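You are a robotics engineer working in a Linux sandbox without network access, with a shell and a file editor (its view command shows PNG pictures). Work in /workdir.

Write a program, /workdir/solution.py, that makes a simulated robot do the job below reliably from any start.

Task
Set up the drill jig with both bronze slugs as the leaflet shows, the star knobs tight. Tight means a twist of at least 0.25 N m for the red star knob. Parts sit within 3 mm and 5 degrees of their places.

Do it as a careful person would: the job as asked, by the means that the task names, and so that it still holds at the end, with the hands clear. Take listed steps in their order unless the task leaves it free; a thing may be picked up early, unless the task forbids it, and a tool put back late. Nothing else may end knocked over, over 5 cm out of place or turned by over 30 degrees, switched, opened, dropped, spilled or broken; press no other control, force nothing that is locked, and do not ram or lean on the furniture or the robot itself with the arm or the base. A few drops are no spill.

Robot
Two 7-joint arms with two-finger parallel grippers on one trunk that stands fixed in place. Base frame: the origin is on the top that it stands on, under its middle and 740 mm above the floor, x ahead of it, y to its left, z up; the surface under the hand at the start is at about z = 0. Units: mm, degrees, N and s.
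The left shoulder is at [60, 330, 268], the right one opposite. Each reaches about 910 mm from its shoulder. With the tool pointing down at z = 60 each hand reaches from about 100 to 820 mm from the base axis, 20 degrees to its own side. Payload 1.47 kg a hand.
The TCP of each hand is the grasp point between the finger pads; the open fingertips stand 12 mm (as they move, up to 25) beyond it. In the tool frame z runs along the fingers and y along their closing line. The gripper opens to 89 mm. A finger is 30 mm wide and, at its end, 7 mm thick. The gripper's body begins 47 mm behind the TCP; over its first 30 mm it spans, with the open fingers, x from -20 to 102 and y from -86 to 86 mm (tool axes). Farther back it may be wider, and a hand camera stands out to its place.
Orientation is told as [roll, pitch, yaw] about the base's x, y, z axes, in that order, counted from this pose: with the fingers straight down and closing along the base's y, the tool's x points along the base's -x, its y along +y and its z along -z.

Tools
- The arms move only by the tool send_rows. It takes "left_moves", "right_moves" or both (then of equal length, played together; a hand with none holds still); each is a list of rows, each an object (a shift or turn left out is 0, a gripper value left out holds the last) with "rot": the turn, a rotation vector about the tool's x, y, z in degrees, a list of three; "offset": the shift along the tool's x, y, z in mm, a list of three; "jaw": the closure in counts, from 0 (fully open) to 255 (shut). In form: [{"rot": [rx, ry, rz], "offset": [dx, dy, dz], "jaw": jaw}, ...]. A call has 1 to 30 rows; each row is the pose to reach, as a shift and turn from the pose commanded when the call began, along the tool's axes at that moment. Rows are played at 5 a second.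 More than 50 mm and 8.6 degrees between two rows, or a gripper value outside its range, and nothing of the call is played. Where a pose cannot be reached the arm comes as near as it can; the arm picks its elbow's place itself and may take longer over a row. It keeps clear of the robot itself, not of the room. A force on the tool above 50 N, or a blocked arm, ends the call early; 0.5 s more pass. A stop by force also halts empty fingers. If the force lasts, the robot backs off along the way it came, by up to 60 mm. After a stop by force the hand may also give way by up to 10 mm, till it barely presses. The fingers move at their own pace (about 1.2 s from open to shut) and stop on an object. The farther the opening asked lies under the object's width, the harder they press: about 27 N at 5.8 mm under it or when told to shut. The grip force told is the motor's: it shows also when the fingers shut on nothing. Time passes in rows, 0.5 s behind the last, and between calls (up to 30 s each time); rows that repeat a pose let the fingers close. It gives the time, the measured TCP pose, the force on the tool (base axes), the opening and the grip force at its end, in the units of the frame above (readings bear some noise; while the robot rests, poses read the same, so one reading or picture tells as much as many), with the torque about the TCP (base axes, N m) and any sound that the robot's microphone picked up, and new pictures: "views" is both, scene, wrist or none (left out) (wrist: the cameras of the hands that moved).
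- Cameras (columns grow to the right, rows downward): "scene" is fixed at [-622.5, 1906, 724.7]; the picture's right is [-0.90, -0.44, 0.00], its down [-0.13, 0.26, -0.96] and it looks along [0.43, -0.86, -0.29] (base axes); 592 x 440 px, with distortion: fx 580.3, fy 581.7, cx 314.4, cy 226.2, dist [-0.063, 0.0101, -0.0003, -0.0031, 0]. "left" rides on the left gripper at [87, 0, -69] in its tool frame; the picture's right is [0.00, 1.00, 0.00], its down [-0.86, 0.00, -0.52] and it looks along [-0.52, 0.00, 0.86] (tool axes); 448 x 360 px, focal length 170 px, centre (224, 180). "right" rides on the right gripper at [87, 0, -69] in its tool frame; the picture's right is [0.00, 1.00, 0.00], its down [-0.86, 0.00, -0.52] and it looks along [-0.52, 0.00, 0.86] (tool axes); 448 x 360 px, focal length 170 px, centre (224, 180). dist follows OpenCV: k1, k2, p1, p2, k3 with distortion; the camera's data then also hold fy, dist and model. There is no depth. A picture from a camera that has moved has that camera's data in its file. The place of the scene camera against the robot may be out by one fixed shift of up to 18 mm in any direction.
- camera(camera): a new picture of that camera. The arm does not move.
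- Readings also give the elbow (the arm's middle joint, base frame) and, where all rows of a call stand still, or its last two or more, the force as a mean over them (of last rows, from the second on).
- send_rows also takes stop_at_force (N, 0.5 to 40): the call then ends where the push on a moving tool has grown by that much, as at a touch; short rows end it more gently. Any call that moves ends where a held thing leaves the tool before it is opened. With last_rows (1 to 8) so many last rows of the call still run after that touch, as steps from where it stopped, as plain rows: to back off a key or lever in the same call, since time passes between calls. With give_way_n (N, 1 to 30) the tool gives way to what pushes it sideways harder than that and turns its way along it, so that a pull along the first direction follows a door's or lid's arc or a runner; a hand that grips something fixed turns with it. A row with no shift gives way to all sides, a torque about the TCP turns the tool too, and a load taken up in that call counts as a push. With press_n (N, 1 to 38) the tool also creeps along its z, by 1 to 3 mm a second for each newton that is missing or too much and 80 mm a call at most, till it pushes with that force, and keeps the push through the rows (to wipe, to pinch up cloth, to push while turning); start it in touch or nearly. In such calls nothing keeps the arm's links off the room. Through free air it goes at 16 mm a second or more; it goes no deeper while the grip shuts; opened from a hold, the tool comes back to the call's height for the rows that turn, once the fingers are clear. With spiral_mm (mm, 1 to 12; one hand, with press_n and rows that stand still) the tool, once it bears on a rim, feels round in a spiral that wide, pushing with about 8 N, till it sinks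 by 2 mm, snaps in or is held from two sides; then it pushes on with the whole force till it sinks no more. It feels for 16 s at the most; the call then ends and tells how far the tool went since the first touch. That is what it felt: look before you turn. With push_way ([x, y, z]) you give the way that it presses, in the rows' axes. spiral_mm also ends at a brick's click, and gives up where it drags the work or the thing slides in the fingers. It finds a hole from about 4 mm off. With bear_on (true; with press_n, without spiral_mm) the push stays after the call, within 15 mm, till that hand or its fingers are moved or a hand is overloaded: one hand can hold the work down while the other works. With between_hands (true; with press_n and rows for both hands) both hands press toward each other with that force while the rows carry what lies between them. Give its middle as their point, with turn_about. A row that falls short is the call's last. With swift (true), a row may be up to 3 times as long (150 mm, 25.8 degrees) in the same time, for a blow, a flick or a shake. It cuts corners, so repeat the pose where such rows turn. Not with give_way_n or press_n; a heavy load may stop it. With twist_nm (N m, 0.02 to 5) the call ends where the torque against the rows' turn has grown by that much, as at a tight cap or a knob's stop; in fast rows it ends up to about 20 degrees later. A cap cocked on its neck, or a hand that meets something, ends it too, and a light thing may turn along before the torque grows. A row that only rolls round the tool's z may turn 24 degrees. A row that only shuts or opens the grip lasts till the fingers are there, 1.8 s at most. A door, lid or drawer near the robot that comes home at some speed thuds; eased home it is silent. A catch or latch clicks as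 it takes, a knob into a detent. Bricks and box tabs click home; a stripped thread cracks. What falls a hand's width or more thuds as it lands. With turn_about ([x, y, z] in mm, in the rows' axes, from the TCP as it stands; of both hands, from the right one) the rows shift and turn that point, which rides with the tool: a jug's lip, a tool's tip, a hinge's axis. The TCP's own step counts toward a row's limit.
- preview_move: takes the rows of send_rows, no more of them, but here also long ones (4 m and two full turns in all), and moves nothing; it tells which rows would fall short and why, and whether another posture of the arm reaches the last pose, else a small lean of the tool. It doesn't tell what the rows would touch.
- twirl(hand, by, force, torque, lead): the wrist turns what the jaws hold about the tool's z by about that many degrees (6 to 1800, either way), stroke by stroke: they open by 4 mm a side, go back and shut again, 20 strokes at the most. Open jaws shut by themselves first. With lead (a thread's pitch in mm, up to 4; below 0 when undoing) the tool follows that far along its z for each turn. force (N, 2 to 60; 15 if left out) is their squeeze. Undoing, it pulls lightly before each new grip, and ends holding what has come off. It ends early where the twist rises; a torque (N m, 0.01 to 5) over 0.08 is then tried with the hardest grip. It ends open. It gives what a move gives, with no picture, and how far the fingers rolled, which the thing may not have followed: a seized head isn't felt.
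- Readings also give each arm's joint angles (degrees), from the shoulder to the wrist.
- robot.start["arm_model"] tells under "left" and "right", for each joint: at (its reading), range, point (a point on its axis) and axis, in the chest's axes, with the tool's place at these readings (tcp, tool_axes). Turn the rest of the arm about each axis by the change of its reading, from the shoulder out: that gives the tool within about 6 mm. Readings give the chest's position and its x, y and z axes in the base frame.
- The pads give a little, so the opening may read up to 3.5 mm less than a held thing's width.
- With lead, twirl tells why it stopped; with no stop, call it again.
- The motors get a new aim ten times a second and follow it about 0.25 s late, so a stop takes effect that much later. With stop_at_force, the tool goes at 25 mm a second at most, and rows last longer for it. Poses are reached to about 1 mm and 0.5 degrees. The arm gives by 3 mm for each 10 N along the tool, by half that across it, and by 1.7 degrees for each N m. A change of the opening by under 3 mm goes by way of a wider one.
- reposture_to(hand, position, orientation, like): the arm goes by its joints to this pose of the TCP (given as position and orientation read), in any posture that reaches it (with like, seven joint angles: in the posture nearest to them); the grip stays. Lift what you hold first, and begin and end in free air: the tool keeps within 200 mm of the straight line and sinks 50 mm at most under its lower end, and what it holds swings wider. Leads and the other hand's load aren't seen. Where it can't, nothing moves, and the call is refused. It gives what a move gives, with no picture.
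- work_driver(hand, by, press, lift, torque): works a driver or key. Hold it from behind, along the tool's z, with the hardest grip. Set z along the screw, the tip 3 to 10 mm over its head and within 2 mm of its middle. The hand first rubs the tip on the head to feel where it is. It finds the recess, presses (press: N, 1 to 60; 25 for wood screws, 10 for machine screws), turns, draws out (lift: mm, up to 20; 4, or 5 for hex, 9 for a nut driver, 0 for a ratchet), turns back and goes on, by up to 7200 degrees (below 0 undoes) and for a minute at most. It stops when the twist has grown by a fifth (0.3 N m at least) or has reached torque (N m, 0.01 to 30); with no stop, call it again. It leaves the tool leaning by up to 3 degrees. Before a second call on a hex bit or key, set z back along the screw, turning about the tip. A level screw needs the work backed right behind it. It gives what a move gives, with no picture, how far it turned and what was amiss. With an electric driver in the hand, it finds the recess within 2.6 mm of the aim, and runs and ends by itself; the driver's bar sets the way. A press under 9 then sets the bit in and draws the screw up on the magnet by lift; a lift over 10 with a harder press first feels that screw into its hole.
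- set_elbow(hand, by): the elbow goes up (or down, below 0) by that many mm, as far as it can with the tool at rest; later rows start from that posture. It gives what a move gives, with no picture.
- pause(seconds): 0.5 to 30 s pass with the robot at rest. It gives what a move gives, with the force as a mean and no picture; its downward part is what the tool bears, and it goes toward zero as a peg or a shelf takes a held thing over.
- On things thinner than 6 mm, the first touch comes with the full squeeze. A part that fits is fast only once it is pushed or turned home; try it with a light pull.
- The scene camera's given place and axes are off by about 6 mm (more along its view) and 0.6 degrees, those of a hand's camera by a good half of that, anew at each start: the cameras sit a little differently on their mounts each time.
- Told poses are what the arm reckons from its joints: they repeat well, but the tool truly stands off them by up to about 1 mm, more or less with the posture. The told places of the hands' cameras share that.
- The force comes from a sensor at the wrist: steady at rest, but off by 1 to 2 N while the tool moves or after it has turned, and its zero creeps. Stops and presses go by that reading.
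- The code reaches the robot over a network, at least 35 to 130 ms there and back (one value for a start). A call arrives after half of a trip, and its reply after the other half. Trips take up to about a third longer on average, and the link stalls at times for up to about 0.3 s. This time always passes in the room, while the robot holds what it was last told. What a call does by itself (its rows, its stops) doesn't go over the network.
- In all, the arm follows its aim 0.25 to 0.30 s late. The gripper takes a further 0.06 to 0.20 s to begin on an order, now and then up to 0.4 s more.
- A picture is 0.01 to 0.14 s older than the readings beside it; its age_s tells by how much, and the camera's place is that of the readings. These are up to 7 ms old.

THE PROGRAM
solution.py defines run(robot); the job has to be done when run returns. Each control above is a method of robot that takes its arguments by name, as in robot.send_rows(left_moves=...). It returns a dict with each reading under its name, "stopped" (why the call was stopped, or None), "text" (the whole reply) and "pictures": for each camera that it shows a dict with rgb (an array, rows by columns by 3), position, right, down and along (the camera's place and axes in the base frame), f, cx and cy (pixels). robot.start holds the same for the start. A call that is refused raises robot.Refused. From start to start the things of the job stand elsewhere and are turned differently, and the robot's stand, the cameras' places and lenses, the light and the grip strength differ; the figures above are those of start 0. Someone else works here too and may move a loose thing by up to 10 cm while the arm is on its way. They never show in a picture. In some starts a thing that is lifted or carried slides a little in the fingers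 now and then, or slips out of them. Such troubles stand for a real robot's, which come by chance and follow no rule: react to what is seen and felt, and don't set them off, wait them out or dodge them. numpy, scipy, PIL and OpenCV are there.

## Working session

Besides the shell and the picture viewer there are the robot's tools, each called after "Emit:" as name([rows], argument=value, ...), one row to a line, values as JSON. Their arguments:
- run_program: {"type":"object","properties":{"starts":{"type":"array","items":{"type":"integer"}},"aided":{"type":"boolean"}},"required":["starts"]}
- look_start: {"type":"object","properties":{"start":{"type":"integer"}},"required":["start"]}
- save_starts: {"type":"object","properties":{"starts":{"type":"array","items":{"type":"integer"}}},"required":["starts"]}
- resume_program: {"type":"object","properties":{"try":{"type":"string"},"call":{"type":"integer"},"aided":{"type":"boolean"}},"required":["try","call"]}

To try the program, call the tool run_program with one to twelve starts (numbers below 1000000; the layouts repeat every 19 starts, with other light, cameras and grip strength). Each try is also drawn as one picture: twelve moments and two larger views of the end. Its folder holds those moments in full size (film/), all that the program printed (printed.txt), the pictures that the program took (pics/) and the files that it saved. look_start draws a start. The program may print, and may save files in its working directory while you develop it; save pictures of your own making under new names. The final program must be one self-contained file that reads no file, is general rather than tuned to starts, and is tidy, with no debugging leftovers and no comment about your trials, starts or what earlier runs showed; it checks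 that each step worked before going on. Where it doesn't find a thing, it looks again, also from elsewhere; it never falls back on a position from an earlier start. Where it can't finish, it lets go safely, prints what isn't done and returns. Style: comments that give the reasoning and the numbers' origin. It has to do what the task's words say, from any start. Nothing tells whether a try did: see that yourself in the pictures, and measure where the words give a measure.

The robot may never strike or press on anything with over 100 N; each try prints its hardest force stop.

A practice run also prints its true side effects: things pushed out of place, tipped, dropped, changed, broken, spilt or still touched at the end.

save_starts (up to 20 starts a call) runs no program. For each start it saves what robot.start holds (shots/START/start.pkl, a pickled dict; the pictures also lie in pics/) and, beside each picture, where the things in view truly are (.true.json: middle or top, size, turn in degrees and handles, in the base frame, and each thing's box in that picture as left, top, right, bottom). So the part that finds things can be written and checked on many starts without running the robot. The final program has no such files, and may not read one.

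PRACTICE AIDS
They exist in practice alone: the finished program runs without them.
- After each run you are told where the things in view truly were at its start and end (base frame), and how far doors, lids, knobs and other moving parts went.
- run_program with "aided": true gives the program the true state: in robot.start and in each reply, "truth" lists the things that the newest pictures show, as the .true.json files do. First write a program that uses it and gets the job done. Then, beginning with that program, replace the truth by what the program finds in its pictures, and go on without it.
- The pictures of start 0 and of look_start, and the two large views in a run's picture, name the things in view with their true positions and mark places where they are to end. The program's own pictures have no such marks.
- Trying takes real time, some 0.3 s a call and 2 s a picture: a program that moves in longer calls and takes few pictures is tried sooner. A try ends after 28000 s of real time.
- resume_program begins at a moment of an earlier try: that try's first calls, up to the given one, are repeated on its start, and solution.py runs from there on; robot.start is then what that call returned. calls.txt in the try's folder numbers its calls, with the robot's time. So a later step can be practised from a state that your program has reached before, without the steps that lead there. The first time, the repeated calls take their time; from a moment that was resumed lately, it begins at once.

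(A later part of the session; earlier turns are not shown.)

```bash
cd /workdir; cat src/80_job.py
```

```text
# ---------------------------------------------------------------------------- the job

TORQUE = 0.4                            # N m, well over the 0.25 that count as tight
AT_HOME = 0.5                           # a part in its place fits at 0.65 or better, one beside it at 0.55 or worse
ATTEMPTS = 20                           # for each step of the leaflet, relays and searches included
# The rows of a survey, each the tool's x and yaw. A part that one survey misses gets other views in the next.
SURVEYS = [((-170, 90), (40, -90)), ((-280, -90), (-90, -90), (70, 90)), ((-230, 60), (-30, 120), (60, -130))]


class Job:
    def __init__(self, robot):
        self.robot = robot
        self.arms = [Arm(robot, side) for side in SIDES]
        self.shoulders = {arm.side: arm.shoulder for arm in self.arms}
        self.workers = []               # the calibrated arms, the one that is at work first
        self.bench = None
        self.surveys = itertools.cycle(SURVEYS)
        self.doubts = []                # (shape, point) where a close look did not bear a part out

    def relief(self, arm):
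        return self.bench.relief(arm.side, arm.load)

    def take_turn(self, arm):
        """Only one arm is over the bench at a time."""
        for other in self.arms:
            if other is not arm:
                other.park(self.relief(other))
        self.workers.sort(key=lambda worker: worker is not arm)

    def views_from(self, arm, poses):
        """Pictures from as many of these poses as the arm can take."""
        self.take_turn(arm)
        arm.grip(OPEN)
        views, relief = [], self.relief(arm)
        for pose in poses:
            try:
                arm.travel(pose, relief)
                views.append(arm.look())
            except Trouble as trouble:
                print(f'A view was left out: {trouble}.')
        return views

    # ------------------------------------------------------------------------ finding things

    def locate_jig(self):
        jig = find_jig([arm.view() for arm in self.arms])
        unknown = Relief(np.full(Relief.CELLS.shape[:2], LEAFLET_TOP), [])
        for arm, bearing, roll in itertools.product(self.arms, (0, 40, -40), (120, -120, 0)):
            if jig is None:
                with contextlib.suppress(Trouble):
                    arm.travel(arm.downward(arm.shoulder + 350 * level(bearing), roll), unknown)
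                    jig = find_jig([arm.look()])
        if jig is None:
            raise Trouble('the jig was not found')
        return jig

    def commission(self, arm):
        """Calibrates an arm and its camera on the jig."""
        for turned, raised_by in ((0, 0), (20, 30), (-20, 15)):
            views = self.views_from(arm, [arm.downward((z + raised_by) * UP, roll + turned)
                                          for roll, z in ((-135, 130), (-45, 170), (45, 130), (135, 170))])
            jig, mount, support = calibrate(views, ORIGIN)
            if support > 0.45:
                arm.mount, arm.tint = mount, board_tint(views, jig)
                arm.set_frame(arm.frame @ jig)
                self.workers.insert(0, arm)
                return

    def survey(self, arm, team, rows):
        """This arm's share of the views along the board."""
        poses = []
        for k, (x, yaw) in enumerate(rows):
            for y in np.arange(-420., 421, 105)[::(-1) ** k] + np.copysign(30, yaw):
                point = np.array([x, y, 150.])
                if arm is min(team, key=lambda each: np.linalg.norm(point - each.shoulder)):
                    spoke = (point - arm.shoulder) * [1, 1, 0]
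                    point += unit(spoke) * max(0, 260 - np.linalg.norm(spoke))      # the elbow folds no tighter
                    poses.append(Pose(point, turn(yaw * UP) @ TOOL_DOWN))
        return self.views_from(arm, poses)

    def get_ready(self):
        jig = self.locate_jig()
        self.bench = Bench(jig, self.shoulders)
        for arm in self.arms:
            arm.set_frame(jig)
        team, rows, views = [arm for arm in self.arms if np.linalg.norm(arm.shoulder) < 640], next(self.surveys), []
        for arm in team:
            self.commission(arm)
            views += self.survey(arm, team, rows) if arm in self.workers else []
        if not self.workers:
            raise Trouble('no camera could be calibrated on the jig')
        self.bench = Bench(self.workers[0].frame, self.shoulders)
        for shape in STEPS:
            self.enter(find_parts(shape, views, *SURVEYED, self.bench), 0.25)

    def trust(self, shape, point):
        return 0.75 ** sum(other is shape and np.linalg.norm((at - point)[:2]) < 15 for other, at in self.doubts)

    def enter(self, fits, needed):
        """Enters the surest new parts among these fits, up to the kit's two of a kind."""
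        before = len(self.bench.parts)
        for sureness, fit in sorted(((fit.sureness * self.trust(fit.shape, fit.pose.p), fit) for fit in fits),
                                    key=lambda each: -each[0]):
            lacking = sum(part.shape is fit.shape for part in self.bench.parts) < len(STATIONS)
            if lacking and sureness >= needed and not self.bench.knows(fit):
                self.bench.parts.append(Part(fit.shape, fit.pose, sureness))
        return len(self.bench.parts) > before

    def search(self, shape):
        rows = next(self.surveys)
        views = [view for arm in list(self.workers) for view in self.survey(arm, self.workers, rows)]
        # Colour can't tell a pale part from the jig's base, so there each spot is tried.
        hints = raster(np.arange(-55., 56, 22), np.arange(-88., 89, 22), 0).reshape(-1, 3) if shape.material == 'pale' else ()
        if not self.enter(find_parts(shape, views, *SURVEYED, self.bench, hints), 0.18):
            raise Trouble(f'no loose {shape.name} was seen')

    def views_of(self, arm, point, height=0):
        return self.views_from(arm, viewpoints(arm, point, self.relief(arm), height))

    def inspect(self, arm, part):
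        """Measures a part from close by. If it has gone, looks round for it and raises Trouble."""
        shape, point = part.shape, part.pose.p
        views = self.views_of(arm, point)
        for other in self.workers[1:]:
            views = views or self.views_of(other, point)
        if not views:
            raise Trouble(f'no camera got a view of the {shape.name}')
        self.bench.parts.remove(part)
        fits = [fit for fit in find_parts(shape, views, point - 40, point + 40, self.bench, [point])
                if np.linalg.norm((fit.pose.p - point)[:2]) < 30 and not self.bench.knows(fit)]
        for station in self.bench.free_stations(shape, point):
            if np.linalg.norm((home_of(shape, station).p - point)[:2]) < 45:
                fit = fit_at_home(shape, home_of(shape, station), views, self.bench.built())
                if fit.sureness > AT_HOME and not (fits and clearly_better(fits[0], fit)):
                    fits.insert(0, fit)
        # True parts score at least this from close by, and the slim, pale pillars least.
        if fits and fits[0].sureness >= (0.33 if shape is PILLAR else 0.43) * self.trust(shape, point):
            part.put(fits[0].pose)
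            self.bench.parts.append(part)
            return
        self.doubts.append((shape, point))
        # Someone may have moved it by up to 10 cm, and a part that fell may have rolled.
        for higher in (None, 90):
            views += self.views_of(self.workers[0], point, higher) if higher else []
            if self.enter(find_parts(shape, views, point - 170, point + 170, self.bench), 0.4):
                break
        raise Trouble(f'the {shape.name} is not where it was')

    # ------------------------------------------------------------------------ handling parts

    def grasp(self, part, plan):
        arm = plan.arm
        self.take_turn(arm)
        arm.grip(plan.opening)
        arm.travel(plan.before, self.relief(arm))
        if arm.line(plan.before, plan.pick, touch=TOUCH) and np.linalg.norm(arm.pose.p - plan.pick.p) > 2.5:
            if part.setbacks:
                arm.missed.append(plan.pick)
            raise Trouble(f'the fingers met something on their way to the {part.shape.name}')
        arm.grip(0)
        # The pads give by up to 3.5 mm; a knob that is caught across its lobes is 4 mm wider.
        if not -4 < arm.width - plan.width < 5:
            width = arm.width
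            arm.grip(plan.opening)
            raise Trouble(f'the fingers shut at {width:.0f} mm instead of on the {part.shape.name}')
        arm.load, arm.held, arm.held_width = part, plan.grip.inverse(), arm.width

    def lift(self, plan):
        # The heaviest part weighs 2 N; whatever holds back harder is not loose.
        if plan.arm.line(plan.before, touch=3 * TOUCH):
            plan.arm.line(plan.pick)
            plan.arm.release(plan.opening)
            raise Trouble('the part does not come free')

    def let_go(self, arm, pose):
        """Lowers the held part until it bears on something, near the tool pose given, and leaves it."""
        part = arm.load
        if not arm.line(pose.shifted(8 * UP), touch=TOUCH):
            arm.line(pose.shifted(-UP), touch=TOUCH, pace=2)
        at = arm.pose @ arm.held
        part.put(at.at_height(ground_height(at.p) + part.shape.lowest(at.R)))
        arm.release(arm.width + 14)
        arm.line(approach(arm.pose))
        arm.rise(self.relief(arm))

    def put_down(self, arm, pose):
        arm.travel(pose, self.relief(arm))
        self.let_go(arm, pose)

    def feel_in(self, arm, seat):
        """Lowers the held part onto its seat by touch; returns how much too high it ends."""
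        shape, goal = arm.load.shape, seat @ arm.held.inverse()
        entry = ENTRY[shape] + home_of(shape, 0).p[2] - seat.p[2]
        arm.line(goal.at_height(arm.pose.p[2]))
        touched = arm.line(goal.shifted((entry + 5) * UP), touch=TOUCH)
        for spirals_left in (2, 1, 0):
            if not touched:
                arm.line(goal.shifted(-1.5 * UP), touch=TOUCH, pace=2)
            high = (arm.pose @ arm.held).p[2] - seat.p[2]
            if high < 2 or high > entry + 12 or not spirals_left:
                return high
            arm.rows([STILL] * 3, press_n=10, spiral_mm=4, push_way=(-UP @ arm.pose.R).tolist())
            goal, touched = arm.pose.at_height(goal.p[2]), False

    def insert(self, arm, station):
        shape, relief = arm.load.shape, self.relief(arm)
        on_thread = THREAD_START * (shape is KNOB) * UP
        merit, seat = seat_for(arm, shape, home_of(shape, station), arm.held.inverse(), relief, arm.joints[6])
        if merit == -np.inf:
            raise Trouble(f'the hand has no room to set the {shape.name}')
        arm.travel(seat @ arm.held.inverse(), relief)
        for attempt in range(3):
            view = arm.look()
            fit = fit_in_hand(shape, arm.held, arm.view(in_hand=True))
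            if fit.support > 0.3:
                arm.held = fit.pose
            if angle_between(arm.held.axis, -UP) > 12:
                raise Trouble(f'the {shape.name} has swung in the fingers')
            home = sight_home(shape, station, view, arm.mount, self.bench)
            high = self.feel_in(arm, Pose(home.p + on_thread, home.R @ seat.R))
            # A part that is well inside its hole may only have slid in the fingers; the picture will tell.
            if high < 2 or (attempt and high < min(ENTRY[shape] - on_thread[2] - 4, 8)):
                return
            arm.rise(relief)
        raise Trouble(f'the {shape.name} does not go in')

    def tighten(self, arm):
        """Screws the gripped knob down until it resists with the set torque."""
        arm.load = None
        # The hand follows the thread; the fingertips have to stay above the drill guide's head.
        floor = STEPS[GUIDE][1] + GUIDE.height / 2 + 3.5
        while arm.pose.p[2] - tip_reach(arm.held_width) > floor:
            before = arm.pose.p[2]
            stopped = arm.call('twirl', hand=arm.side, by=1800, force=15, torque=TORQUE, lead=PITCH)
            if stopped and 'rose to the torque' in stopped:
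                return
            if arm.pose.p[2] > before - 0.5:
                break
        raise Trouble('the star knob is not tight yet')

    def confirm(self, arm, part, station):
        """Looks at a part that was just set, and books it if it is home."""
        home = home_of(part.shape, station)
        part.put(home)
        arm.rise(self.relief(arm))
        arm.grip(OPEN)
        fit = fit_at_home(part.shape, home, [arm.look()], self.bench.built())
        part.put(fit.pose)
        if fit.sureness < AT_HOME + 0.12 or self.bench.station_of(part) is None:     # one view proves less than two
            part.put(home)
            self.inspect(arm, part)
        part.station = self.bench.station_of(part)
        if part.station is None:
            raise Trouble(f'the {part.shape.name} does not sit right')
        print(f'The {part.shape.name} at the {"left" if part.station > 0 else "right"} station is set.')

    def make_room(self, part):
        """Moves a neighbour away from a part that the fingers can't get at."""
        distance = {other: np.linalg.norm(other.pose.p - part.pose.p) for other in self.bench.parts
                    if other is not part and other.station is None}
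        for other in sorted(distance, key=distance.get):
            plan = distance[other] < part.shape.reach + other.shape.reach + 25 and best_plan(self.workers, other, None, self.bench)
            if plan:
                self.inspect(plan.arm, other)
                plan = best_plan(self.workers, other, None, self.bench) or plan
                self.grasp(other, plan)
                self.lift(plan)
                return self.put_down(plan.arm, plan.aside)
        # Next time every way is tried again, even those that pass close by a column.
        self.bench.map_obstacles(BARE_COLUMN_RADIUS)
        for arm in self.workers:
            arm.missed.clear()
        raise Trouble(f'the fingers can\'t get at the {part.shape.name}')

    def advance(self, part):
        """Takes a loose part home, or a step nearer to that."""
        shape = part.shape
        station = self.bench.free_stations(shape, part.pose.p)[0]
        plan = best_plan(self.workers, part, home_of(shape, station), self.bench)
        self.inspect(plan.arm if plan else min(self.workers, key=lambda arm: np.linalg.norm(arm.shoulder - part.pose.p)), part)
        seated = self.bench.station_of(part, ENTRY[KNOB] - 2 if shape is KNOB else 0)
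        if seated is not None and shape is not KNOB:
            return self.confirm(self.workers[0], part, seated)
        station = self.bench.free_stations(shape, part.pose.p)[0]
        plan = best_plan(self.workers, part, home_of(shape, station), self.bench)
        if plan is None:
            return self.make_room(part)
        arm = plan.arm
        self.grasp(part, plan)
        if seated is None:
            self.lift(plan)
            if plan.aside:
                return self.put_down(arm, plan.aside)
            self.insert(arm, station)
        part.put(arm.pose @ arm.held)
        if shape is KNOB:
            self.tighten(arm)
        else:
            arm.release(arm.width + 10)
        self.confirm(arm, part, station)

    def recover(self):
        """Frees the hands after a setback: what they hold goes onto the bench, and they go up."""
        for arm, last_resort in itertools.product(self.workers, (False, False, True)):
            with contextlib.suppress(Trouble):
                if arm.load and last_resort:
                    at = arm.pose @ arm.held
                    self.let_go(arm, arm.pose.shifted(UP * (ground_height(at.p) + arm.load.shape.lowest(at.R) - at.p[2])))
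                elif arm.load:
                    arm.rise(self.relief(arm))
                    if pose := spot_for(arm, arm.load, arm.held.inverse(), 0, 0, self.relief(arm))[1]:
                        self.put_down(arm, pose)
        for arm in self.workers:
            with contextlib.suppress(Trouble):
                arm.rise(self.relief(arm))

    def review(self):
        """A mishap may have knocked other parts out; those no longer seen at home count as loose."""
        views = self.views_of(self.workers[0], 60 * UP, 10) if self.bench.exposed() else []
        for part in self.bench.exposed() if views else ():
            others = [(shape, pose) for shape, pose in self.bench.built() if pose is not part.pose]
            fit = fit_at_home(part.shape, home_of(part.shape, part.station), views, others)
            if part.shape is not KNOB and (fit.sureness < AT_HOME or not is_home(part.shape, fit.pose, part.station)):
                part.station = None

    def next_shape(self):
        return next((shape for shape in STEPS if len(self.bench.placed(shape)) < len(STATIONS)), None)

    def assemble(self):
        attempts = dict.fromkeys(STEPS, ATTEMPTS)
        while shape := self.next_shape():
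            part = next(iter(self.bench.loose(shape)), None)
            attempts[shape] -= 1 if part else 3             # a whole survey is worth three attempts
            if attempts[shape] < 0:
                raise Trouble(f'a {shape.name} could not be set')
            try:
                self.advance(part) if part else self.search(shape)
            except Trouble as trouble:
                print(f'Setback: {trouble}.')
                at_jig = part and np.linalg.norm(self.workers[0].pose.p[:2]) < 150 and part in self.bench.parts
                if part:
                    part.setbacks += 1
                self.recover()
                if at_jig:
                    with contextlib.suppress(Trouble):
                        self.review()

    def finish(self):
        if self.bench:
            self.recover()
            for arm in self.arms:
                with contextlib.suppress(Trouble):
                    arm.park(self.relief(arm))
        lacking = {shape.name: len(STATIONS) - (len(self.bench.placed(shape)) if self.bench else 0) for shape in STEPS}
        if any(lacking.values()):
            print('Not done:', ', '.join(f'{count} x {name}' for name, count in lacking.items() if count))
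        else:
            print('The jig is set up and both star knobs are tight.')


def run(robot):
    job = Job(robot)
    try:
        job.get_ready()
        job.assemble()
    except Trouble as trouble:
        print(f'Giving up: {trouble}.')
    finally:
        job.finish()
```

```bash
cd /workdir; cat src/20_shapes.py; cat src/45_check.py; cat dev/hook.py; cat dev/build.sh; cat dev/sub.py
```

```text
# ---------------------------------------------------------------------------- shapes

def circle(radius, x=0., y=0.):
    """Points about 2 mm apart, counter-clockwise."""
    a = np.linspace(0, 2 * np.pi, max(16, int(np.pi * radius)), endpoint=False)
    return np.stack([x + radius * np.cos(a), y + radius * np.sin(a)], 1)


def rectangle(half_x, half_y, x=0., y=0., corner=0.5):
    a = np.radians(np.arange(0, 360, 0.5) + 0.25)
    way = np.stack([np.cos(a), np.sin(a)], 1)
    rim = np.sign(way) * [half_x - corner, half_y - corner] + corner * way
    rim = np.vstack([rim, rim[:1]])
    run = np.concatenate([[0], np.cumsum(np.linalg.norm(np.diff(rim, axis=0), axis=1))])
    at = np.linspace(0, run[-1], int(run[-1] / 2), endpoint=False)
    return np.stack([x + np.interp(at, run, rim[:, 0]), y + np.interp(at, run, rim[:, 1])], 1)


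def star(tip, notch):
    a = np.radians(np.arange(0, 360, 5.))
    radius = (tip + notch) / 2 + (tip - notch) / 2 * np.cos(6 * a)
    return np.stack([radius * np.cos(a), radius * np.sin(a)], 1)


def raised(outline, z):
    return np.column_stack([outline, np.full(len(outline), float(z))])


def raster(xs, ys, z):
    return np.stack(np.meshgrid(xs, ys, [float(z)], indexing='ij'), -1)[:, :, 0]


def rim_edges(outline, z):
    """An outline at height z as edge samples: rows of point and tangent."""
    tangent = unit(np.roll(outline, -1, 0) - np.roll(outline, 1, 0))
    return np.hstack([raised(outline, z), raised(tangent, 0)])


class Shape:
    """A stack of prisms, each (height, outline, [(x, radius) of its bores]), from the bottom up.

    The origin is half way up the axis.
    """

    def __init__(self, name, material, layers):
        self.name, self.material = name, material
        self.height = sum(layer[0] for layer in layers)
        levels = np.cumsum([0] + [layer[0] for layer in layers]) - self.height / 2
        self.layers = [(levels[i], levels[i + 1], outline, bores)
                       for i, (_, outline, bores) in enumerate(layers)]
        self.radius = max(np.linalg.norm(layer[1], axis=1).max() for layer in layers)
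        widest = [layer for layer in self.layers if np.linalg.norm(layer[2], axis=1).max() > self.radius - 0.1]
        self.widest = np.array([widest[0][0], widest[-1][1]])       # the span that fingers grip
        self.reach = np.hypot(self.radius, self.height / 2)
        rims = {}
        for low, high, outline, bores in self.layers:
            for z, rim in itertools.product((low, high), [outline] + [circle(r, x) for x, r in bores]):
                # A rim that two layers share lies in a smooth wall and shows no edge.
                if rims.pop((z, rim.tobytes()), None) is None:
                    rims[z, rim.tobytes()] = rim_edges(rim, z)
        self.rims = np.vstack(list(rims.values()))
        self.skin = np.vstack([raised(outline[::2], z) for low, high, outline, _ in self.layers
                               for z in np.linspace(low, high, 2 + int((high - low) / 6))])

    def contains(self, points, grow=0.):
        x, y, z = np.moveaxis(points, -1, 0)
        radius, bearing = np.hypot(x, y), np.arctan2(y, x)
        inside = np.zeros(x.shape, bool)
        for low, high, outline, bores in self.layers:
            wall = np.interp(bearing, np.arctan2(outline[:, 1], outline[:, 0]),
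                             np.linalg.norm(outline, axis=1), period=2 * np.pi)
            here = (z >= low) & (z <= high) & (radius < wall + grow)
            for at, r in bores:
                here &= np.hypot(x - at, y) > r - grow
            inside |= here
        return inside

    def hides(self, points, eye):
        """Which of these points the shape hides from the eye (all in the shape's frame)."""
        way = unit(eye - points)
        nearest = -np.sum(points * way, 1, keepdims=True)
        first = np.maximum(0.8, nearest - self.reach)
        steps = first + (nearest + self.reach - first).clip(0) * np.linspace(0, 1, 20) ** 1.6
        return self.contains(points[:, None] + steps[..., None] * way[:, None], -0.3).any(1)

    def edges(self, eye):
        """The rims, and the lines where walls curve out of sight, that show from the eye."""
        edges = [self.rims]
        for low, high, outline, _ in self.layers:
            side, ray = np.roll(outline, -1, 0) - outline, eye[:2] - outline
            facing = side[:, 1] * ray[:, 0] - side[:, 0] * ray[:, 1] > 0
            for x, y in outline[facing != np.roll(facing, 1)]:
                edges.append([[x, y, z, 0, 0, 1] for z in np.arange(low + 1.5, high - 0.9, 2)])
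        edges = np.vstack(edges)
        return edges[~self.hides(edges[:, :3], eye)]

    def lowest(self, R):
        """How far the shape reaches below its origin when it is turned by R."""
        return -(self.skin @ R[2]).min()


# The kit's sizes, measured in calibrated close-up pictures; chamfers make the radii a little small.
PILLAR = Shape('rest pillar', 'pale', [(11, circle(4.6), []), (36, circle(9), []), (15, circle(3.7), [])])
RING = Shape('seat ring', 'pale', [(12, circle(20.7), [(0, 4.5)]), (10, circle(20.7), [(0, 15.5)])])
SLUG = Shape('slug', 'bronze', [(36, circle(14.5), [])])
LEAF = Shape('jig leaf', 'blue', [(12, rectangle(55, 14, corner=4), [(-37, 6.9), (5, 3.9), (41, 3.9)])])
GUIDE = Shape('drill guide', 'black', [(10.4, circle(6.6), [(0, 5.5)]), (11.6, circle(10.5), [(0, 5.5)])])
WASHER = Shape('washer', 'brass', [(5, circle(11.8), [(0, 4.7)])])
KNOB = Shape('star knob', 'red', [(10.4, circle(8.5), [(0, 3.8)]), (12.6, star(18.6, 15.5), [(0, 3.8)])])
STUD = Shape('stud', 'pale', [(65, circle(4), [])])
BASE = Shape('jig base', 'pale', [(20, rectangle(65, 100, corner=3), [])])

# All work is planned in the jig's frame: on the bench under the middle of the jig's base, with x
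# away from its yellow label. The base sits in corner stops on the kit board, so the board, its
# holders and the leaflet behind it have their places in that frame too.
BOARD_TOP, BASE_TOP, STUD_TOP = 8., 28., 93.
STATIONS = (-50., 50.)                  # y of the two clamps
POCKET_X, STUD_X, HOLE_X, LABEL_X = -34., 8., 44., -53.5
LABEL_SIZE = np.array([15., 46.])
BASE_EDGES = np.vstack([rim_edges(outline, BASE_TOP) for outline in (
    [rectangle(65, 100, corner=3), rectangle(*LABEL_SIZE / 2, LABEL_X)]
    + [circle(21.8, POCKET_X, y) for y in STATIONS] + [circle(5.5, HOLE_X, y) for y in STATIONS]
    + [circle(4.9, x, y) for x in (-53, 53) for y in (-88, 88)])])
STUDS = [(STUD, Pose([STUD_X, y, STUD_TOP - STUD.height / 2])) for y in STATIONS]
PEGS = np.array([(-155., y, 15.) for y in (-175, 175)])     # the shoulders that washers are kept on
NESTS = np.array([(-90., y, 20.) for y in (-245, -175, 175, 245)])
HOLDERS = ([(rectangle(4, 23, x, y), 15.) for x in (-15, 55) for y in (-255, 255)]
           + [(circle(11.5, x, y), z) for x, y, z in NESTS] + [(circle(6, x, y), z + 6) for x, y, z in PEGS]
           + [(rectangle(14, 14, x, y), 18.) for x in (-59, 59) for y in (-94, 94)])
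LEAFLET_X, LEAFLET_HALF, LEAFLET_TOP = 128., 214., 268.     # it leans back by 30 degrees

# The leaflet's steps in their order, with the x and the height of each part's middle when it is home.
STEPS = {PILLAR: (HOLE_X, 48.), RING: (POCKET_X, 27.), SLUG: (POCKET_X, 46.), LEAF: (STUD_X - 5, 70.),
         GUIDE: (POCKET_X, 76.6), WASHER: (STUD_X, 78.5), KNOB: (STUD_X, 92.5)}
# How far above its home a part reaches the rim of its hole or the tip of the stud.
ENTRY = {PILLAR: 11., RING: 12., SLUG: 10., LEAF: 29., GUIDE: 10.4, WASHER: 17., KNOB: 12.}
HELD_DOWN_BY = {PILLAR: LEAF, RING: SLUG, SLUG: LEAF, LEAF: WASHER, WASHER: KNOB}
THREAD_START, PITCH = 7.5, 1.25         # a knob rests on the M8 thread this far above its home


def home_of(shape, station):
    return Pose([STEPS[shape][0], station, STEPS[shape][1]])


def is_home(shape, pose, station, above=0.):
    """Within the task's 3 mm and 5 degrees, less what a picture may be off."""
    x, y, z = pose.p - home_of(shape, station).p
    askew = abs(heading(pose.R[:, 0])) if shape is LEAF else 0
    return np.hypot(x, y) < 2.5 and -3 < z < 2.2 + above and max(pose.tilt, askew) < 4


def ground_height(points):
    """The height of the bench, the board or the jig's base under these points."""
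    x, y = points[..., 0], points[..., 1]
    return np.select([(np.abs(x) < 65) & (np.abs(y) < 100), (np.abs(x + 40) < 160) & (np.abs(y) < 400)],
                     [BASE_TOP, BOARD_TOP], 0.)


# ---------------------------------------------------------------------------- the gripper

BODY_BACK = 47.                         # from the TCP back to the gripper's body
FINGER_HALF = 15.
# A finger's thickness against the distance from its tip; the linkage flares out behind it.
FINGER_PROFILE = np.array([(0, 7.5), (16, 7.5), (18, 12), (38, 12), (44, 17), (62, 33), (73, 42)])
CAMERA_AT = np.array([87., 0., -69.])


def tip_reach(width):
    """How far the fingertips stand beyond the TCP: each finger swings on a 55 mm link."""
    return np.sqrt(55 ** 2 - (width / 2 - 9) ** 2) - 30


def jaw_for(width):
    return int(round(np.clip(255 * (1 - width / 89), 0, 255)))


def box_points(x, y, z, step):
    """Points on the faces of a box with these (low, high) spans."""
    axes = [np.linspace(*span, 2 + int((span[1] - span[0]) / step)) for span in (x, y, z)]
    points = np.stack(np.meshgrid(*axes), -1).reshape(-1, 3)
    return points[np.isclose(points[..., None], [x, y, z]).any((1, 2))]


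def hand_points(narrow, wide):
    """The hand's skin in the tool's frame, for fingers that move between two openings."""
    tip, parts = tip_reach(narrow), []
    for (front, _), (back, thick) in zip(FINGER_PROFILE, FINGER_PROFILE[1:]):
        finger = box_points((-FINGER_HALF, FINGER_HALF), (narrow / 2, wide / 2 + thick), (tip - back, tip - front),
                            5 if front == 0 else 9)
        parts += [finger, finger * [1, -1, 1]]
    # The body, the camera on its bracket, the housing and the wrist, each with 3 mm to spare.
    half = max(70, wide / 2 + 45)
    parts += [box_points((-23, 23), (-half, half), (-80, 3 - BODY_BACK), 9),
              box_points((23, 105), (-28, 28), (-130, 3 - BODY_BACK), 11),
              box_points((-40, 40), (-58, 58), (-150, -80), 14)]
    parts += [raised(circle(46)[::8], z) for z in range(-290, -150, 25)]
    return np.vstack(parts)


# ---------------------------------------------------------------------------- checking parts

def clearly_better(fit, other):
    """A fit with more freedom always explains a little more, so it has to win by a margin."""
    return fit.explained > other.explained + 0.15 * abs(other.explained) + 5


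def fit_at_home(shape, pose, views, others):
    """Fits a part that should be in its hole or on its stud, at whatever height it has come to."""
    # A guide has its leaf's play on top of its own; it takes two views to tell that from a rise.
    play = (-1.5, 0, 1.5) if shape is GUIDE and len(views) > 1 else (0,)
    shifts = np.array(list(itertools.product(play, play, np.arange(-1.4, ENTRY[shape] + 4, 0.7))))
    starts = [slide_onto_edges(shape, pose @ Pose([0, 0, 0], turn(spin * UP)), views, shifts, others)
              for spin in (range(0, 60, 10) if shape is KNOB else (0,))]
    start = max(starts, key=lambda each: each[1])[0]
    fit = fit_pose(shape, start, views, [0.6, 0.6, 2, 0.5, 0.5, 5], (2, 1.5, 1.5), others=others)
    # The jig is full of edges that could pass for a part's, so its top has to have the right colour too.
    fit.colour = top_colour(shape, fit.pose, views, others)
    fit.sureness = fit.support * (1 if shape.material == 'pale' else min(1, fit.colour / 0.5))
    return fit


def top_colour(shape, pose, views, others):
    """How well the colour of what shows of a standing part's top suits its material."""
    span = np.arange(-shape.radius, shape.radius, 2)
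    points = raster(span, span, shape.height / 2).reshape(-1, 3)
    points, suits = pose.outer(points[shape.contains(points - 0.1 * UP, -1.2)]), [[0.]]
    for view in views:
        seen = points[in_sight(view, points, others)]
        suits += [sample(view.colours[shape.material], view.project(seen))] if len(seen) else []
    return np.concatenate(suits).mean()


def fit_in_hand(shape, held, view):
    """Fits a held part in the tool's frame. The pads centre it, but it may have slid between them.

    One camera can't tell how far along its line of sight a small part is. So it is taken to swing
    about the pads' hold and to slide along its axis; only the long leaf shows a shift across too.
    """
    spin = 3 if shape is KNOB else 0.5
    best = firm = fit_pose(shape, held, [view], [0.6, 0.3, 0.5, 0.3, 0.5, spin], (2, 1.5, 1.5))
    pivot = UP * (tip_reach(view.width) + held.p[2] - shape.widest[1]) / 2
    for swung in (0, -7, 7, -15, 15):
        R = turn([0, swung, 0])
        # The pads hold a slug along half its height, so it swings only once it has slid.
        slides = np.arange(4 if swung and shape is SLUG else -4, 25, 0.7)
        shifts = raster(np.arange(-12, 12.1) if shape is LEAF else [0.], slides, 0).reshape(-1, 3)[:, [0, 2, 1]]
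        start = slide_onto_edges(shape, Pose(pivot + R @ (held.p - pivot), R @ held.R), [view], shifts @ R.T)[0]
        spread = [2 if shape is LEAF else 0.2, 0.3, 4, 0.3, 0.5 if shape is SLUG else 2, spin]
        fit = fit_pose(shape, start, [view], spread, (2, 1.5, 1.5))
        if clearly_better(fit, best) and np.linalg.norm(firm.pose.step_to(fit.pose) / [1, 1, 1, 2, 2, 9]) > 2:
            best = fit
    return best


def sight_home(shape, station, view, mount, bench):
    """A part's home as the picture shows it, which takes out the arm's error in this posture."""
    jig, _, support = fit_jig([view], ORIGIN, mount, (3, 2, 1.5, 1.5), calibrated=True)
    jig = jig if support > 0.3 and np.linalg.norm(jig.p) < 5 else ORIGIN
    home = jig @ home_of(shape, station)
    # A slug goes into a ring and a guide into a leaf, and those have some play themselves.
    holder = {SLUG: RING, GUIDE: LEAF}.get(shape)
    if holder:
        expected = jig @ home_of(holder, station)
        others = [(other, pose) for other, pose in bench.built() if other is not holder]
        fit = fit_pose(holder, expected, [view], [0.7, 0.7, 0.1, 0.05, 0.05, 1], (2, 1.5, 1.5), others=others)
        if fit.support > 0.45:
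            return Pose(fit.pose.outer(expected.inner(home.p)), home.R)
    return home


# ======================= DEV HOOK (not part of the final program)
import pickle as _pk, time as _tm, traceback as _tb, sys as _sys
_PROF={}; _LOG=[]; _F=open('dev.txt','w'); _T0=_tm.time(); _ST={'n':0,'t':0,'truth':{}}
def _say(*a):
    _F.write(f"[{_ST['n']} {_ST['t']:.0f}s] "+' '.join(str(x) for x in a)+'\n'); _F.flush()
def _r(x,n=1): return np.round(np.asarray(x,float),n).tolist()
_print=print
def print(*a):
    _say('>>>',*a)
    if not str(a[0]).endswith('is set.'): _print(f"[{_ST['n']}]",*[str(x)[:160] for x in a])
class _Proxy:
    def __init__(s,r): s._r=r; s.start=r.start; s.Refused=r.Refused
    def __getattr__(s,k):
        f=getattr(s._r,k)
        def g(**kw):
            t0=_tm.time()
            try: r=f(**kw); kk=k+('V' if kw.get('views') else ''); _PROF[kk]=_PROF.get(kk,0)+_tm.time()-t0
            except s.Refused as e: _say('REFUSED',k,str(e)[:200],{a:_r(b) for a,b in kw.items() if a in('position','like','orientation')}); raise
            _ST['n']+=1; _ST['t']=r.get('time_s',_ST['t'])
            if r.get('truth'): _ST['truth']=r['truth']
            _LOG.append(('call',_ST['n'],k,kw,{a:b for a,b in r.items() if a!='pictures'}))
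            if r.get('stopped') and TOUCHED not in r['stopped']: _say('STOP',k,r['stopped'][:200])
            for l in r.get('text','').split('\n'):
                if 'short by' in l or 'sound' in l or 'heard' in l: _say('TEXT',k,l[:200])
            return r
        return g
def _P(p): return (p.p,p.R)
_view=Arm.view
def _v(s,in_hand=False):
    v=_view(s,in_hand); v.n=_ST['n']; picture=s.reading['pictures'][s.side]
    _LOG.append(('view',_ST['n'],s.side,dict({a:b for a,b in picture.items() if a!='rgb'},eye=_P(s.eye)),_P(s.frame),_P(s.pose),s.width,_P(s.mount),s.tint,s.load and s.load.shape.name,s.load and _P(s.held),in_hand))
    return v
Arm.view=_v
_JOB=[None]
def _true(shape,p):
    a=_JOB[0].workers[0]; T=[t for t in _ST['truth'] if t['name'].split()[-1]==shape.name.split()[-1]]
    if not T: return ''
    t=min(T,key=lambda t:np.linalg.norm(a.frame.outer(p)-t['centre'])); return f"true-est {_r(t['centre']-a.frame.outer(p))} tilt {t['tilt']}"
def _wrap(owner,name,after=None,before=None):
    f=getattr(owner,name) if owner else globals()[name]
    def g(*a,**k):
        if before: before(*a,**k)
        r=f(*a,**k)
        if after: after(r,*a,**k)
        return r
    setattr(owner,name,g) if owner else globals().__setitem__(name,g)
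def _fit(f): return f"{_r(f.pose.p)} tilt {f.pose.tilt:.1f} sup {f.support:.2f} ex {f.explained:.0f}"
_wrap(None,'calibrate',lambda r,*a:_say('calibrate',_r(r[0].p),_r(ORIGIN.step_to(r[1])),round(r[2],2)))
_wrap(None,'find_parts',lambda r,sh,v,lo,hi,*a:_say('find',sh.name,len(v),int(hi[0]-lo[0]),[(_r(f.pose.p,0),round(f.pose.tilt),round(float(f.sureness),2)) for f in r[:4]]))
_wrap(Job,'inspect',lambda r,j,a,p:_say('inspected',a.side,p.shape.name,_r(p.pose.p),round(p.pose.tilt),_true(p.shape,p.pose.p)))
_wrap(Job,'grasp',lambda r,j,p,pl:_say('grasped w',pl.arm.width,'want',round(pl.width,1),'err',_r(pl.arm.pose.p-pl.pick.p)),lambda j,p,pl:_say('plan',pl.arm.side,'merit',round(pl.merit,1),'slant',round(angle_between(pl.pick.axis,-UP)),'aside',pl.aside and (_r(pl.aside.p,0),round(angle_between(pl.aside.axis,-UP)))))
_wrap(None,'fit_in_hand',lambda r,sh,h,v:_say('inhand',_r(h.step_to(r.pose)),f'sup {r.support:.2f} ex {r.explained:.0f}',_true(sh,(_JOB[0].workers[0].pose@r.pose).p)))
_wrap(None,'sight_home',lambda r,sh,st,*a:_say('home',_r(home_of(sh,st).step_to(r)[[0,1,5]])))
_wrap(None,'fit_at_home',lambda r,sh,p,v,o:_say('athome',len(v),_r(r.pose.p-p.p),f'tilt {r.pose.tilt:.1f} sup {r.support:.2f} sure {r.sureness:.2f}',_true(sh,r.pose.p)))
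_wrap(Job,'feel_in',lambda r,j,a,s:_say('felt',round(r,1),_r((a.pose@a.held).p-s.p),a.reading[a.side+'_force']))
_wrap(Job,'tighten',lambda r,j,a:_say('tight tips',round(a.pose.p[2]-tip_reach(a.held_width),1)))
_wrap(Job,'get_ready',lambda r,j:_say('ready',f'{_tm.time()-_T0:.0f}s real'))
_wrap(Job,'__init__',lambda r,j,rb:_JOB.__setitem__(0,j))
_run=run
def run(robot):
    try: _run(_Proxy(robot))
    except BaseException: _say(_tb.format_exc()); raise
    finally:
        _say('end',f'{_tm.time()-_T0:.0f}s real',{k:round(v) for k,v in _PROF.items()}); _pk.dump(_LOG,open('log.pkl','wb'))
cd /workdir; cat src/*.py > solution.py; [ "$1" = final ] || cat dev/hook.py >> solution.py; python3 -m py_compile solution.py && rm -rf __pycache__ && wc -l solution.py
def sub(p,a,b):
    p='/workdir/src/'+p if not p.startswith(('src','dev','/')) else p
    s=open(p).read(); assert s.count(a)==1,(p,a,s.count(a)); open(p,'w').write(s.replace(a,b))
def between(p,a,b,new):
    """replaces from the start of a up to the start of b"""
    p='/workdir/src/'+p; s=open(p).read(); assert s.count(a)==1,(a,s.count(a)); i=s.index(a); j=s.index(b,i) if b else len(s); open(p,'w').write(s[:i]+new+s[j:])
```

```bash
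cd /workdir; ls runs | tail -20; ls shots | tr '\n' ' '; cat dev/t_plan.py; cat dev/tp.sh; cat dev/t_calls.py; cat dev/replay.py; cat dev/t_cov.py
```

```text
008_start24
008_start25
008_start26
008_start27
008_start28
009_start30
009_start31
009_start32
009_start33
009_start34
009_start35
009_start36
009_start37
010_start39
010_start41
011_start58
011_start60
012_start60
013_start48
013_start57
0 1 10 11 12 13 14 15 16 17 18 2 3 4 5 6 7 8 9 exec(open('/workdir/dev/lib.py').read())
class Rb:
    def __init__(s,st): s.start=st
def world(run):
    V,jigs,T=jigged(run); n=int(run.split('start')[1])%19
    rb=Rb(pickle.load(open(f'/workdir/shots/{n}/start.pkl','rb'))); arms=[Arm(rb,h) for h in SIDES]
    sh={a.side:a.shoulder for a in arms}
    for a in arms: a.set_frame(jigs[a.side])
    b=Bench(jigs['left'],sh)
    for t,per in T: b.parts.append(Part(shape_of(t),list(per.values())[0],1))
    return arms,b,jigs
def slant(p): return round(angle_between(p.axis,-UP))
if __name__=='__main__':
  for run in RUNS[int(sys.argv[1])::2]:
    arms,b,jigs=world(run); t0=time.time(); out=[]
    for shape in STEPS:
        for part,st in zip(sorted(b.loose(shape),key=lambda p:p.pose.p[1]),STATIONS):
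            for it in range(4):
                rel={h:b.relief(h,part) for h in SIDES}; home=home_of(shape,st)
                P=[p for p in [best_plan(arms,part,home,b)] if p]
                where=f'{shape.name.split()[-1]}@{np.round(jigs["left"].outer(part.pose.p)[:2]).astype(int).tolist()}/{part.pose.tilt:.0f}'
                if not P: out.append('NO PLAN '+where); break
                p=max(P,key=lambda p:p.merit)
                if len(viewpoints(p.arm,part.pose.p,rel[p.arm.side]))<2: out.append('NO VIEW '+where)
                if p.aside is None:
                    if p.merit<7.5: out.append(f'tight {where} {p.merit:.1f} {p.arm.side[0]}')
                    break
                out.append(f'turn {where} {p.arm.side[0]} {slant(p.pick)}>{slant(p.aside)} m{p.merit:.0f}')
                new=p.aside@p.grip.inverse()
                part.put(new.at_height(ground_height(new.p)+shape.lowest(new.R)))
            part.station=st
    print(run[4:],f'{time.time()-t0:.0f}s','; '.join(out),flush=True)
cd /workdir; (OMP_NUM_THREADS=1 python3 dev/t_plan.py 0 > /tmp/p0.txt 2>&1 &  OMP_NUM_THREADS=1 python3 dev/t_plan.py 1 > /tmp/p1.txt 2>&1; wait); cut -c1-600 /tmp/p0.txt /tmp/p1.txt
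import sys,pickle,glob,numpy as np
L=pickle.load(open(glob.glob(f'/workdir/runs/{sys.argv[1]}')[0]+'/log.pkl','rb'))
a,b=int(sys.argv[2]),int(sys.argv[3])
for e in L:
    if e[0]=='call' and a<=e[1]<=b:
        kw,r=e[3],e[4]
        side=kw.get('hand') or ('left' if 'left_moves' in kw else 'right' if 'right_moves' in kw else 'right')
        mv=kw.get(side+'_moves')
        d=f"{len(mv)}r last {np.round(mv[-1].get('offset',[0,0,0])).astype(int).tolist()} {np.round(mv[-1].get('rot',[0,0,0])).astype(int).tolist()} jaw {mv[-1].get('jaw')}" if mv else ''
        o={k:v for k,v in kw.items() if k in('stop_at_force','press_n','views')}
        print(e[1],e[2][:6],side[0],d,o or '','->',r[side+'_position'],np.round(r[side+'_orientation']).astype(int).tolist(),'q',np.round(r[side+'_joint angles']).astype(int).tolist(),'w',r[side+'_gripper_width'],'F',r[side+'_force'],(r['stopped'] or '')[:60],'SHORT' if 'short by' in r['text'] else '')
print('left q',r['left_joint angles'],r['left_elbow'],'right elbow',r['right_elbow'])
exec(open('/workdir/dev/lib.py').read())
import os
BYNAME={s.name:s for s in STEPS}
class Log:
    def __init__(s,run):
        s.dir=glob.glob(f'/workdir/runs/{run}')[0]; s.L=pickle.load(open(s.dir+'/log.pkl','rb'))
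        s.calls={e[1]:e for e in s.L if e[0]=='call'}; s.views=[e for e in s.L if e[0]=='view']
        F=sorted((f for f in os.listdir(s.dir+'/pics') if f.endswith('.png') and not f.startswith('000')),key=lambda f:int(f.split('_')[0]))
        N=[n for n,e in sorted(s.calls.items()) if e[2]=='camera' or e[3].get('views')]; assert len(F)==len(N),(len(F),len(N)); s.file=dict(zip(N,F))
    def rgb(s,n,side): return cv2.imread(f'{s.dir}/pics/'+(s.file[n] if n else f'000_{side}.png'))[:,:,::-1].copy()
    def view(s,e,colours=True):
        _,n,side,pic,frame,hand,width,mount,tint,load,held,in_hand=e
        pic=dict(pic,rgb=s.rgb(n,side)); frame,hand,mount=Pose(*frame),Pose(*hand),Pose(*mount)
        sh=BYNAME[load] if load else None; held=Pose(*held) if load else None
        eye=Pose(*pic['eye']) if 'eye' in pic else s.recal(side)[0]
        if 'eye' not in pic and n>s.lastcal[side]:
            _,new,mount=s.recal(side); hand=new.inverse()@frame@hand; frame=new
        v=View(pic,ORIGIN if in_hand else hand,width,eye,mount,held.outer(1.1*sh.skin) if load and not in_hand else ())
        if tint is not None and colours: v.sort_colours(tint)
        v.n,v.side,v.shape,v.held,v.frame,v.tool,v.mount,v.truth=n,side,sh,held,frame,hand,mount,s.calls[n][4].get('truth') if n else None
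        return v
    def recal(s,side):
        if not hasattr(s,'cal'): s.cal={}; s.lastcal={}
        if side not in s.cal:
            E=[e for e in s.views if e[2]==side]; pic=E[0][3]
            eye=Pose(*E[0][5]).inverse()@Pose(pic['position'],Rotation.from_matrix(np.column_stack([pic['right'],pic['down'],pic['along']])).as_matrix())
            V=[View(dict(e[3],rgb=s.rgb(e[1],side)),Pose(*e[5]),e[6],eye,ORIGIN) for e in E[1:5]]
            jig,mount,sup=calibrate(V,ORIGIN); s.cal[side]=(eye,Pose(*E[1][4])@jig,mount); s.lastcal[side]=E[4][1]
            print('recal',side,s.cal[side][1].p,round(sup,2))
        return s.cal[side]
    def at(s,n,in_hand=False): return s.view([e for e in s.views if e[1]==n and e[-1]==in_hand][0])
    def inhand(s): return [s.view(e) for e in s.views if e[-1]]
def overlay(v,shape,pose,half=60,size=300,others=(),at=None):
    E=seen_edges(v,shape,pose,others); return vcrop(v,pose.p if at is None else at,half,size,pose.outer(E[:,:3]))

def true_of(v,shape,near):
    T=[t for t in v.truth or [] if shape_of(t) is shape]
    return min(T,key=lambda t:np.linalg.norm(v.frame.outer(near)-t['centre'])) if T else None
import sys; A=sys.argv[1:]; sys.argv=['x']; __name__='m'
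exec(open('/workdir/dev/t_plan.py').read())
arms,b,jigs=world('008_start22'); J=jigs['left']
for shape in [list(STEPS)[int(k)] for k in A]:
    print(shape.name)
    for r in (80,92,105,125,160,220):
        row=[]
        for bearing in (-110,-80,-50,-20,10,40,70):
            p=J.inner(np.array([60,330,0])+(r+shape.radius*(r==80)*0)*level(bearing)); p[2]=ground_height(p)+shape.height/2
            if r<66+min(shape.radius,21): row.append('   .   '); continue
            b.parts=[Part(shape,Pose(p,turn((bearing+90)*UP)),1)]
            pl=best_plan(arms,b.parts[0],home_of(shape,50),b)
            nv=[len(viewpoints(a,p,b.relief(a.side)))//2 for a in arms]
            row.append(('NONE ' if not pl else f"{pl.arm.side[0]}{'D' if pl.aside is None else 'r'}{slant(pl.pick):<3d}")+''.join(map(str,nv)))
        print(r,' '.join(row),flush=True)
```

```bash
cd /workdir; d=$(ls -d runs/*start57 | tail -1); echo $d; grep -n "guide\|REFUSED\|TEXT\|>>>" $d/dev.txt | cut -c1-260 | tail -70
```

```text
runs/013_start57
7:[74 124s] find drill guide 18 630 [([-255.0, 315.0, 11.0], 180, 0.65), ([-246.0, -78.0, 11.0], 180, 0.49), ([-91.0, 246.0, 19.0], 180, 0.22), ([-88.0, -246.0, 18.0], 160, 0.2)]
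22:[100 181s] >>> The rest pillar at the right station is set.
31:[120 219s] >>> The rest pillar at the left station is set.
40:[140 254s] >>> The seat ring at the left station is set.
49:[159 288s] >>> The seat ring at the right station is set.
58:[193 352s] >>> The slug at the right station is set.
71:[232 425s] >>> The slug at the left station is set.
81:[265 488s] >>> The jig leaf at the right station is set.
90:[287 548s] >>> The jig leaf at the left station is set.
91:[304 578s] find drill guide 2 80 [([-256.0, 315.0, 11.0], 180, 0.63)]
92:[304 578s] inspected left drill guide [-255.6, 315.3, 10.8] 180 true-est [-0.0, -0.3, 0.2] tilt 180
94:[307 583s] TEXT send_rows left hand out of reach, approached as far as the arm can: row 1 (row 1: the arm would meet the robot's body; short by 24.0 mm and 0.0 degrees)
95:[307 583s] >>> Setback: the arm fell short.
96:[314 595s] >>> A view was left out: no clear way was found.
97:[324 613s] find drill guide 1 80 [([-255.0, 314.0, 11.0], 180, 0.66)]
98:[324 613s] inspected right drill guide [-254.7, 313.7, 11.0] 180 true-est [-1.2, 0.6, 0.0] tilt 180
100:[325 616s] REFUSED reposture_to it found no way there; nothing moved {'position': [165.2, 342.7, 107.4], 'orientation': [-0.0, -15.0, 161.6], 'like': [76.5, 48.8, 0.0, 66.2, 16.6, 64.6, 87.8]}
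101:[326 619s] TEXT send_rows right hand out of reach, approached as far as the arm can: row 7 (row 7: the arm would meet the robot's body; short by 12.0 mm and 6.0 degrees)
102:[327 621s] REFUSED reposture_to it found no way there; nothing moved {'position': [165.2, 342.7, 107.4], 'orientation': [-0.0, -15.0, 161.6], 'like': [76.5, 48.8, 0.0, 66.2, 16.6, 64.6, 87.8]}
103:[327 621s] >>> Setback: the robot refused: it found no way there; nothing moved.
104:[334 632s] find drill guide 2 79 [([-255.0, 314.0, 11.0], 180, 0.6)]
105:[334 632s] inspected right drill guide [-254.9, 314.4, 10.6] 180 true-est [-1.0, -0.1, 0.4] tilt 180
107:[344 651s] TEXT send_rows right hand out of reach, approached as far as the arm can: row 1 (row 1: the arm would meet the robot's body; short by 21.0 mm and 0.0 degrees)
108:[344 651s] >>> Setback: the arm fell short.
109:[366 692s] find drill guide 2 80 [([-246.0, -78.0, 11.0], 180, 0.67)]
110:[366 692s] inspected left drill guide [-246.4, -78.1, 11.0] 180 true-est [-0.1, 0.2, -0.0] tilt 180
113:[387 738s] find drill guide 2 80 [([-258.0, -74.0, 11.0], 90, 0.71)]
114:[387 738s] inspected left drill guide [-257.9, -74.1, 10.6] 90 true-est [0.4, 0.1, 0.4] tilt 90
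117:[403 773s] >>> Setback: no clear way was found.
118:[423 807s] find drill guide 2 80 [([-154.0, -50.0, 19.0], 0, 0.77)]
119:[423 807s] inspected right drill guide [-154.2, -50.3, 19.1] 0 true-est [-0.5, 0.3, -0.1] tilt 0
126:[438 832s] >>> The drill guide at the right station is set.
127:[444 841s] find drill guide 2 80 [([-255.0, 314.0, 11.0], 180, 0.64)]
128:[444 841s] inspected right drill guide [-254.8, 314.4, 10.8] 180 true-est [-1.1, -0.0, 0.2] tilt 180
130:[446 846s] REFUSED reposture_to it found no way there; nothing moved {'position': [161.6, 346.0, 108.6], 'orientation': [-0.0, -30.0, 178.9], 'like': [71.8, 63.3, 0.0, 42.1, 28.7, 85.0, 67.6]}
131:[450 852s] TEXT send_rows right hand out of reach, approached as far as the arm can: row 1 (row 1: the arm would meet the robot's body; short by 24.0 mm and 0.0 degrees)
132:[450 852s] >>> Setback: the arm fell short.
133:[454 860s] >>> Setback: no clear way was found.
134:[456 862s] >>> Setback: no clear way was found.
135:[458 866s] >>> Setback: no clear way was found.
136:[460 870s] >>> Setback: no clear way was found.
137:[462 873s] >>> Setback: no clear way was found.
138:[464 877s] >>> Setback: no clear way was found.
139:[466 881s] >>> Setback: no clear way was found.
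140:[468 885s] >>> Setback: no clear way was found.
141:[470 888s] >>> Setback: no clear way was found.
142:[472 892s] >>> Setback: no clear way was found.
143:[474 896s] >>> Setback: no clear way was found.
144:[476 901s] >>> Setback: no clear way was found.
145:[478 905s] >>> Setback: no clear way was found.
146:[480 909s] >>> Giving up: a drill guide could not be set.
147:[482 911s] >>> Not done: 1 x drill guide, 2 x washer, 2 x star knob
```

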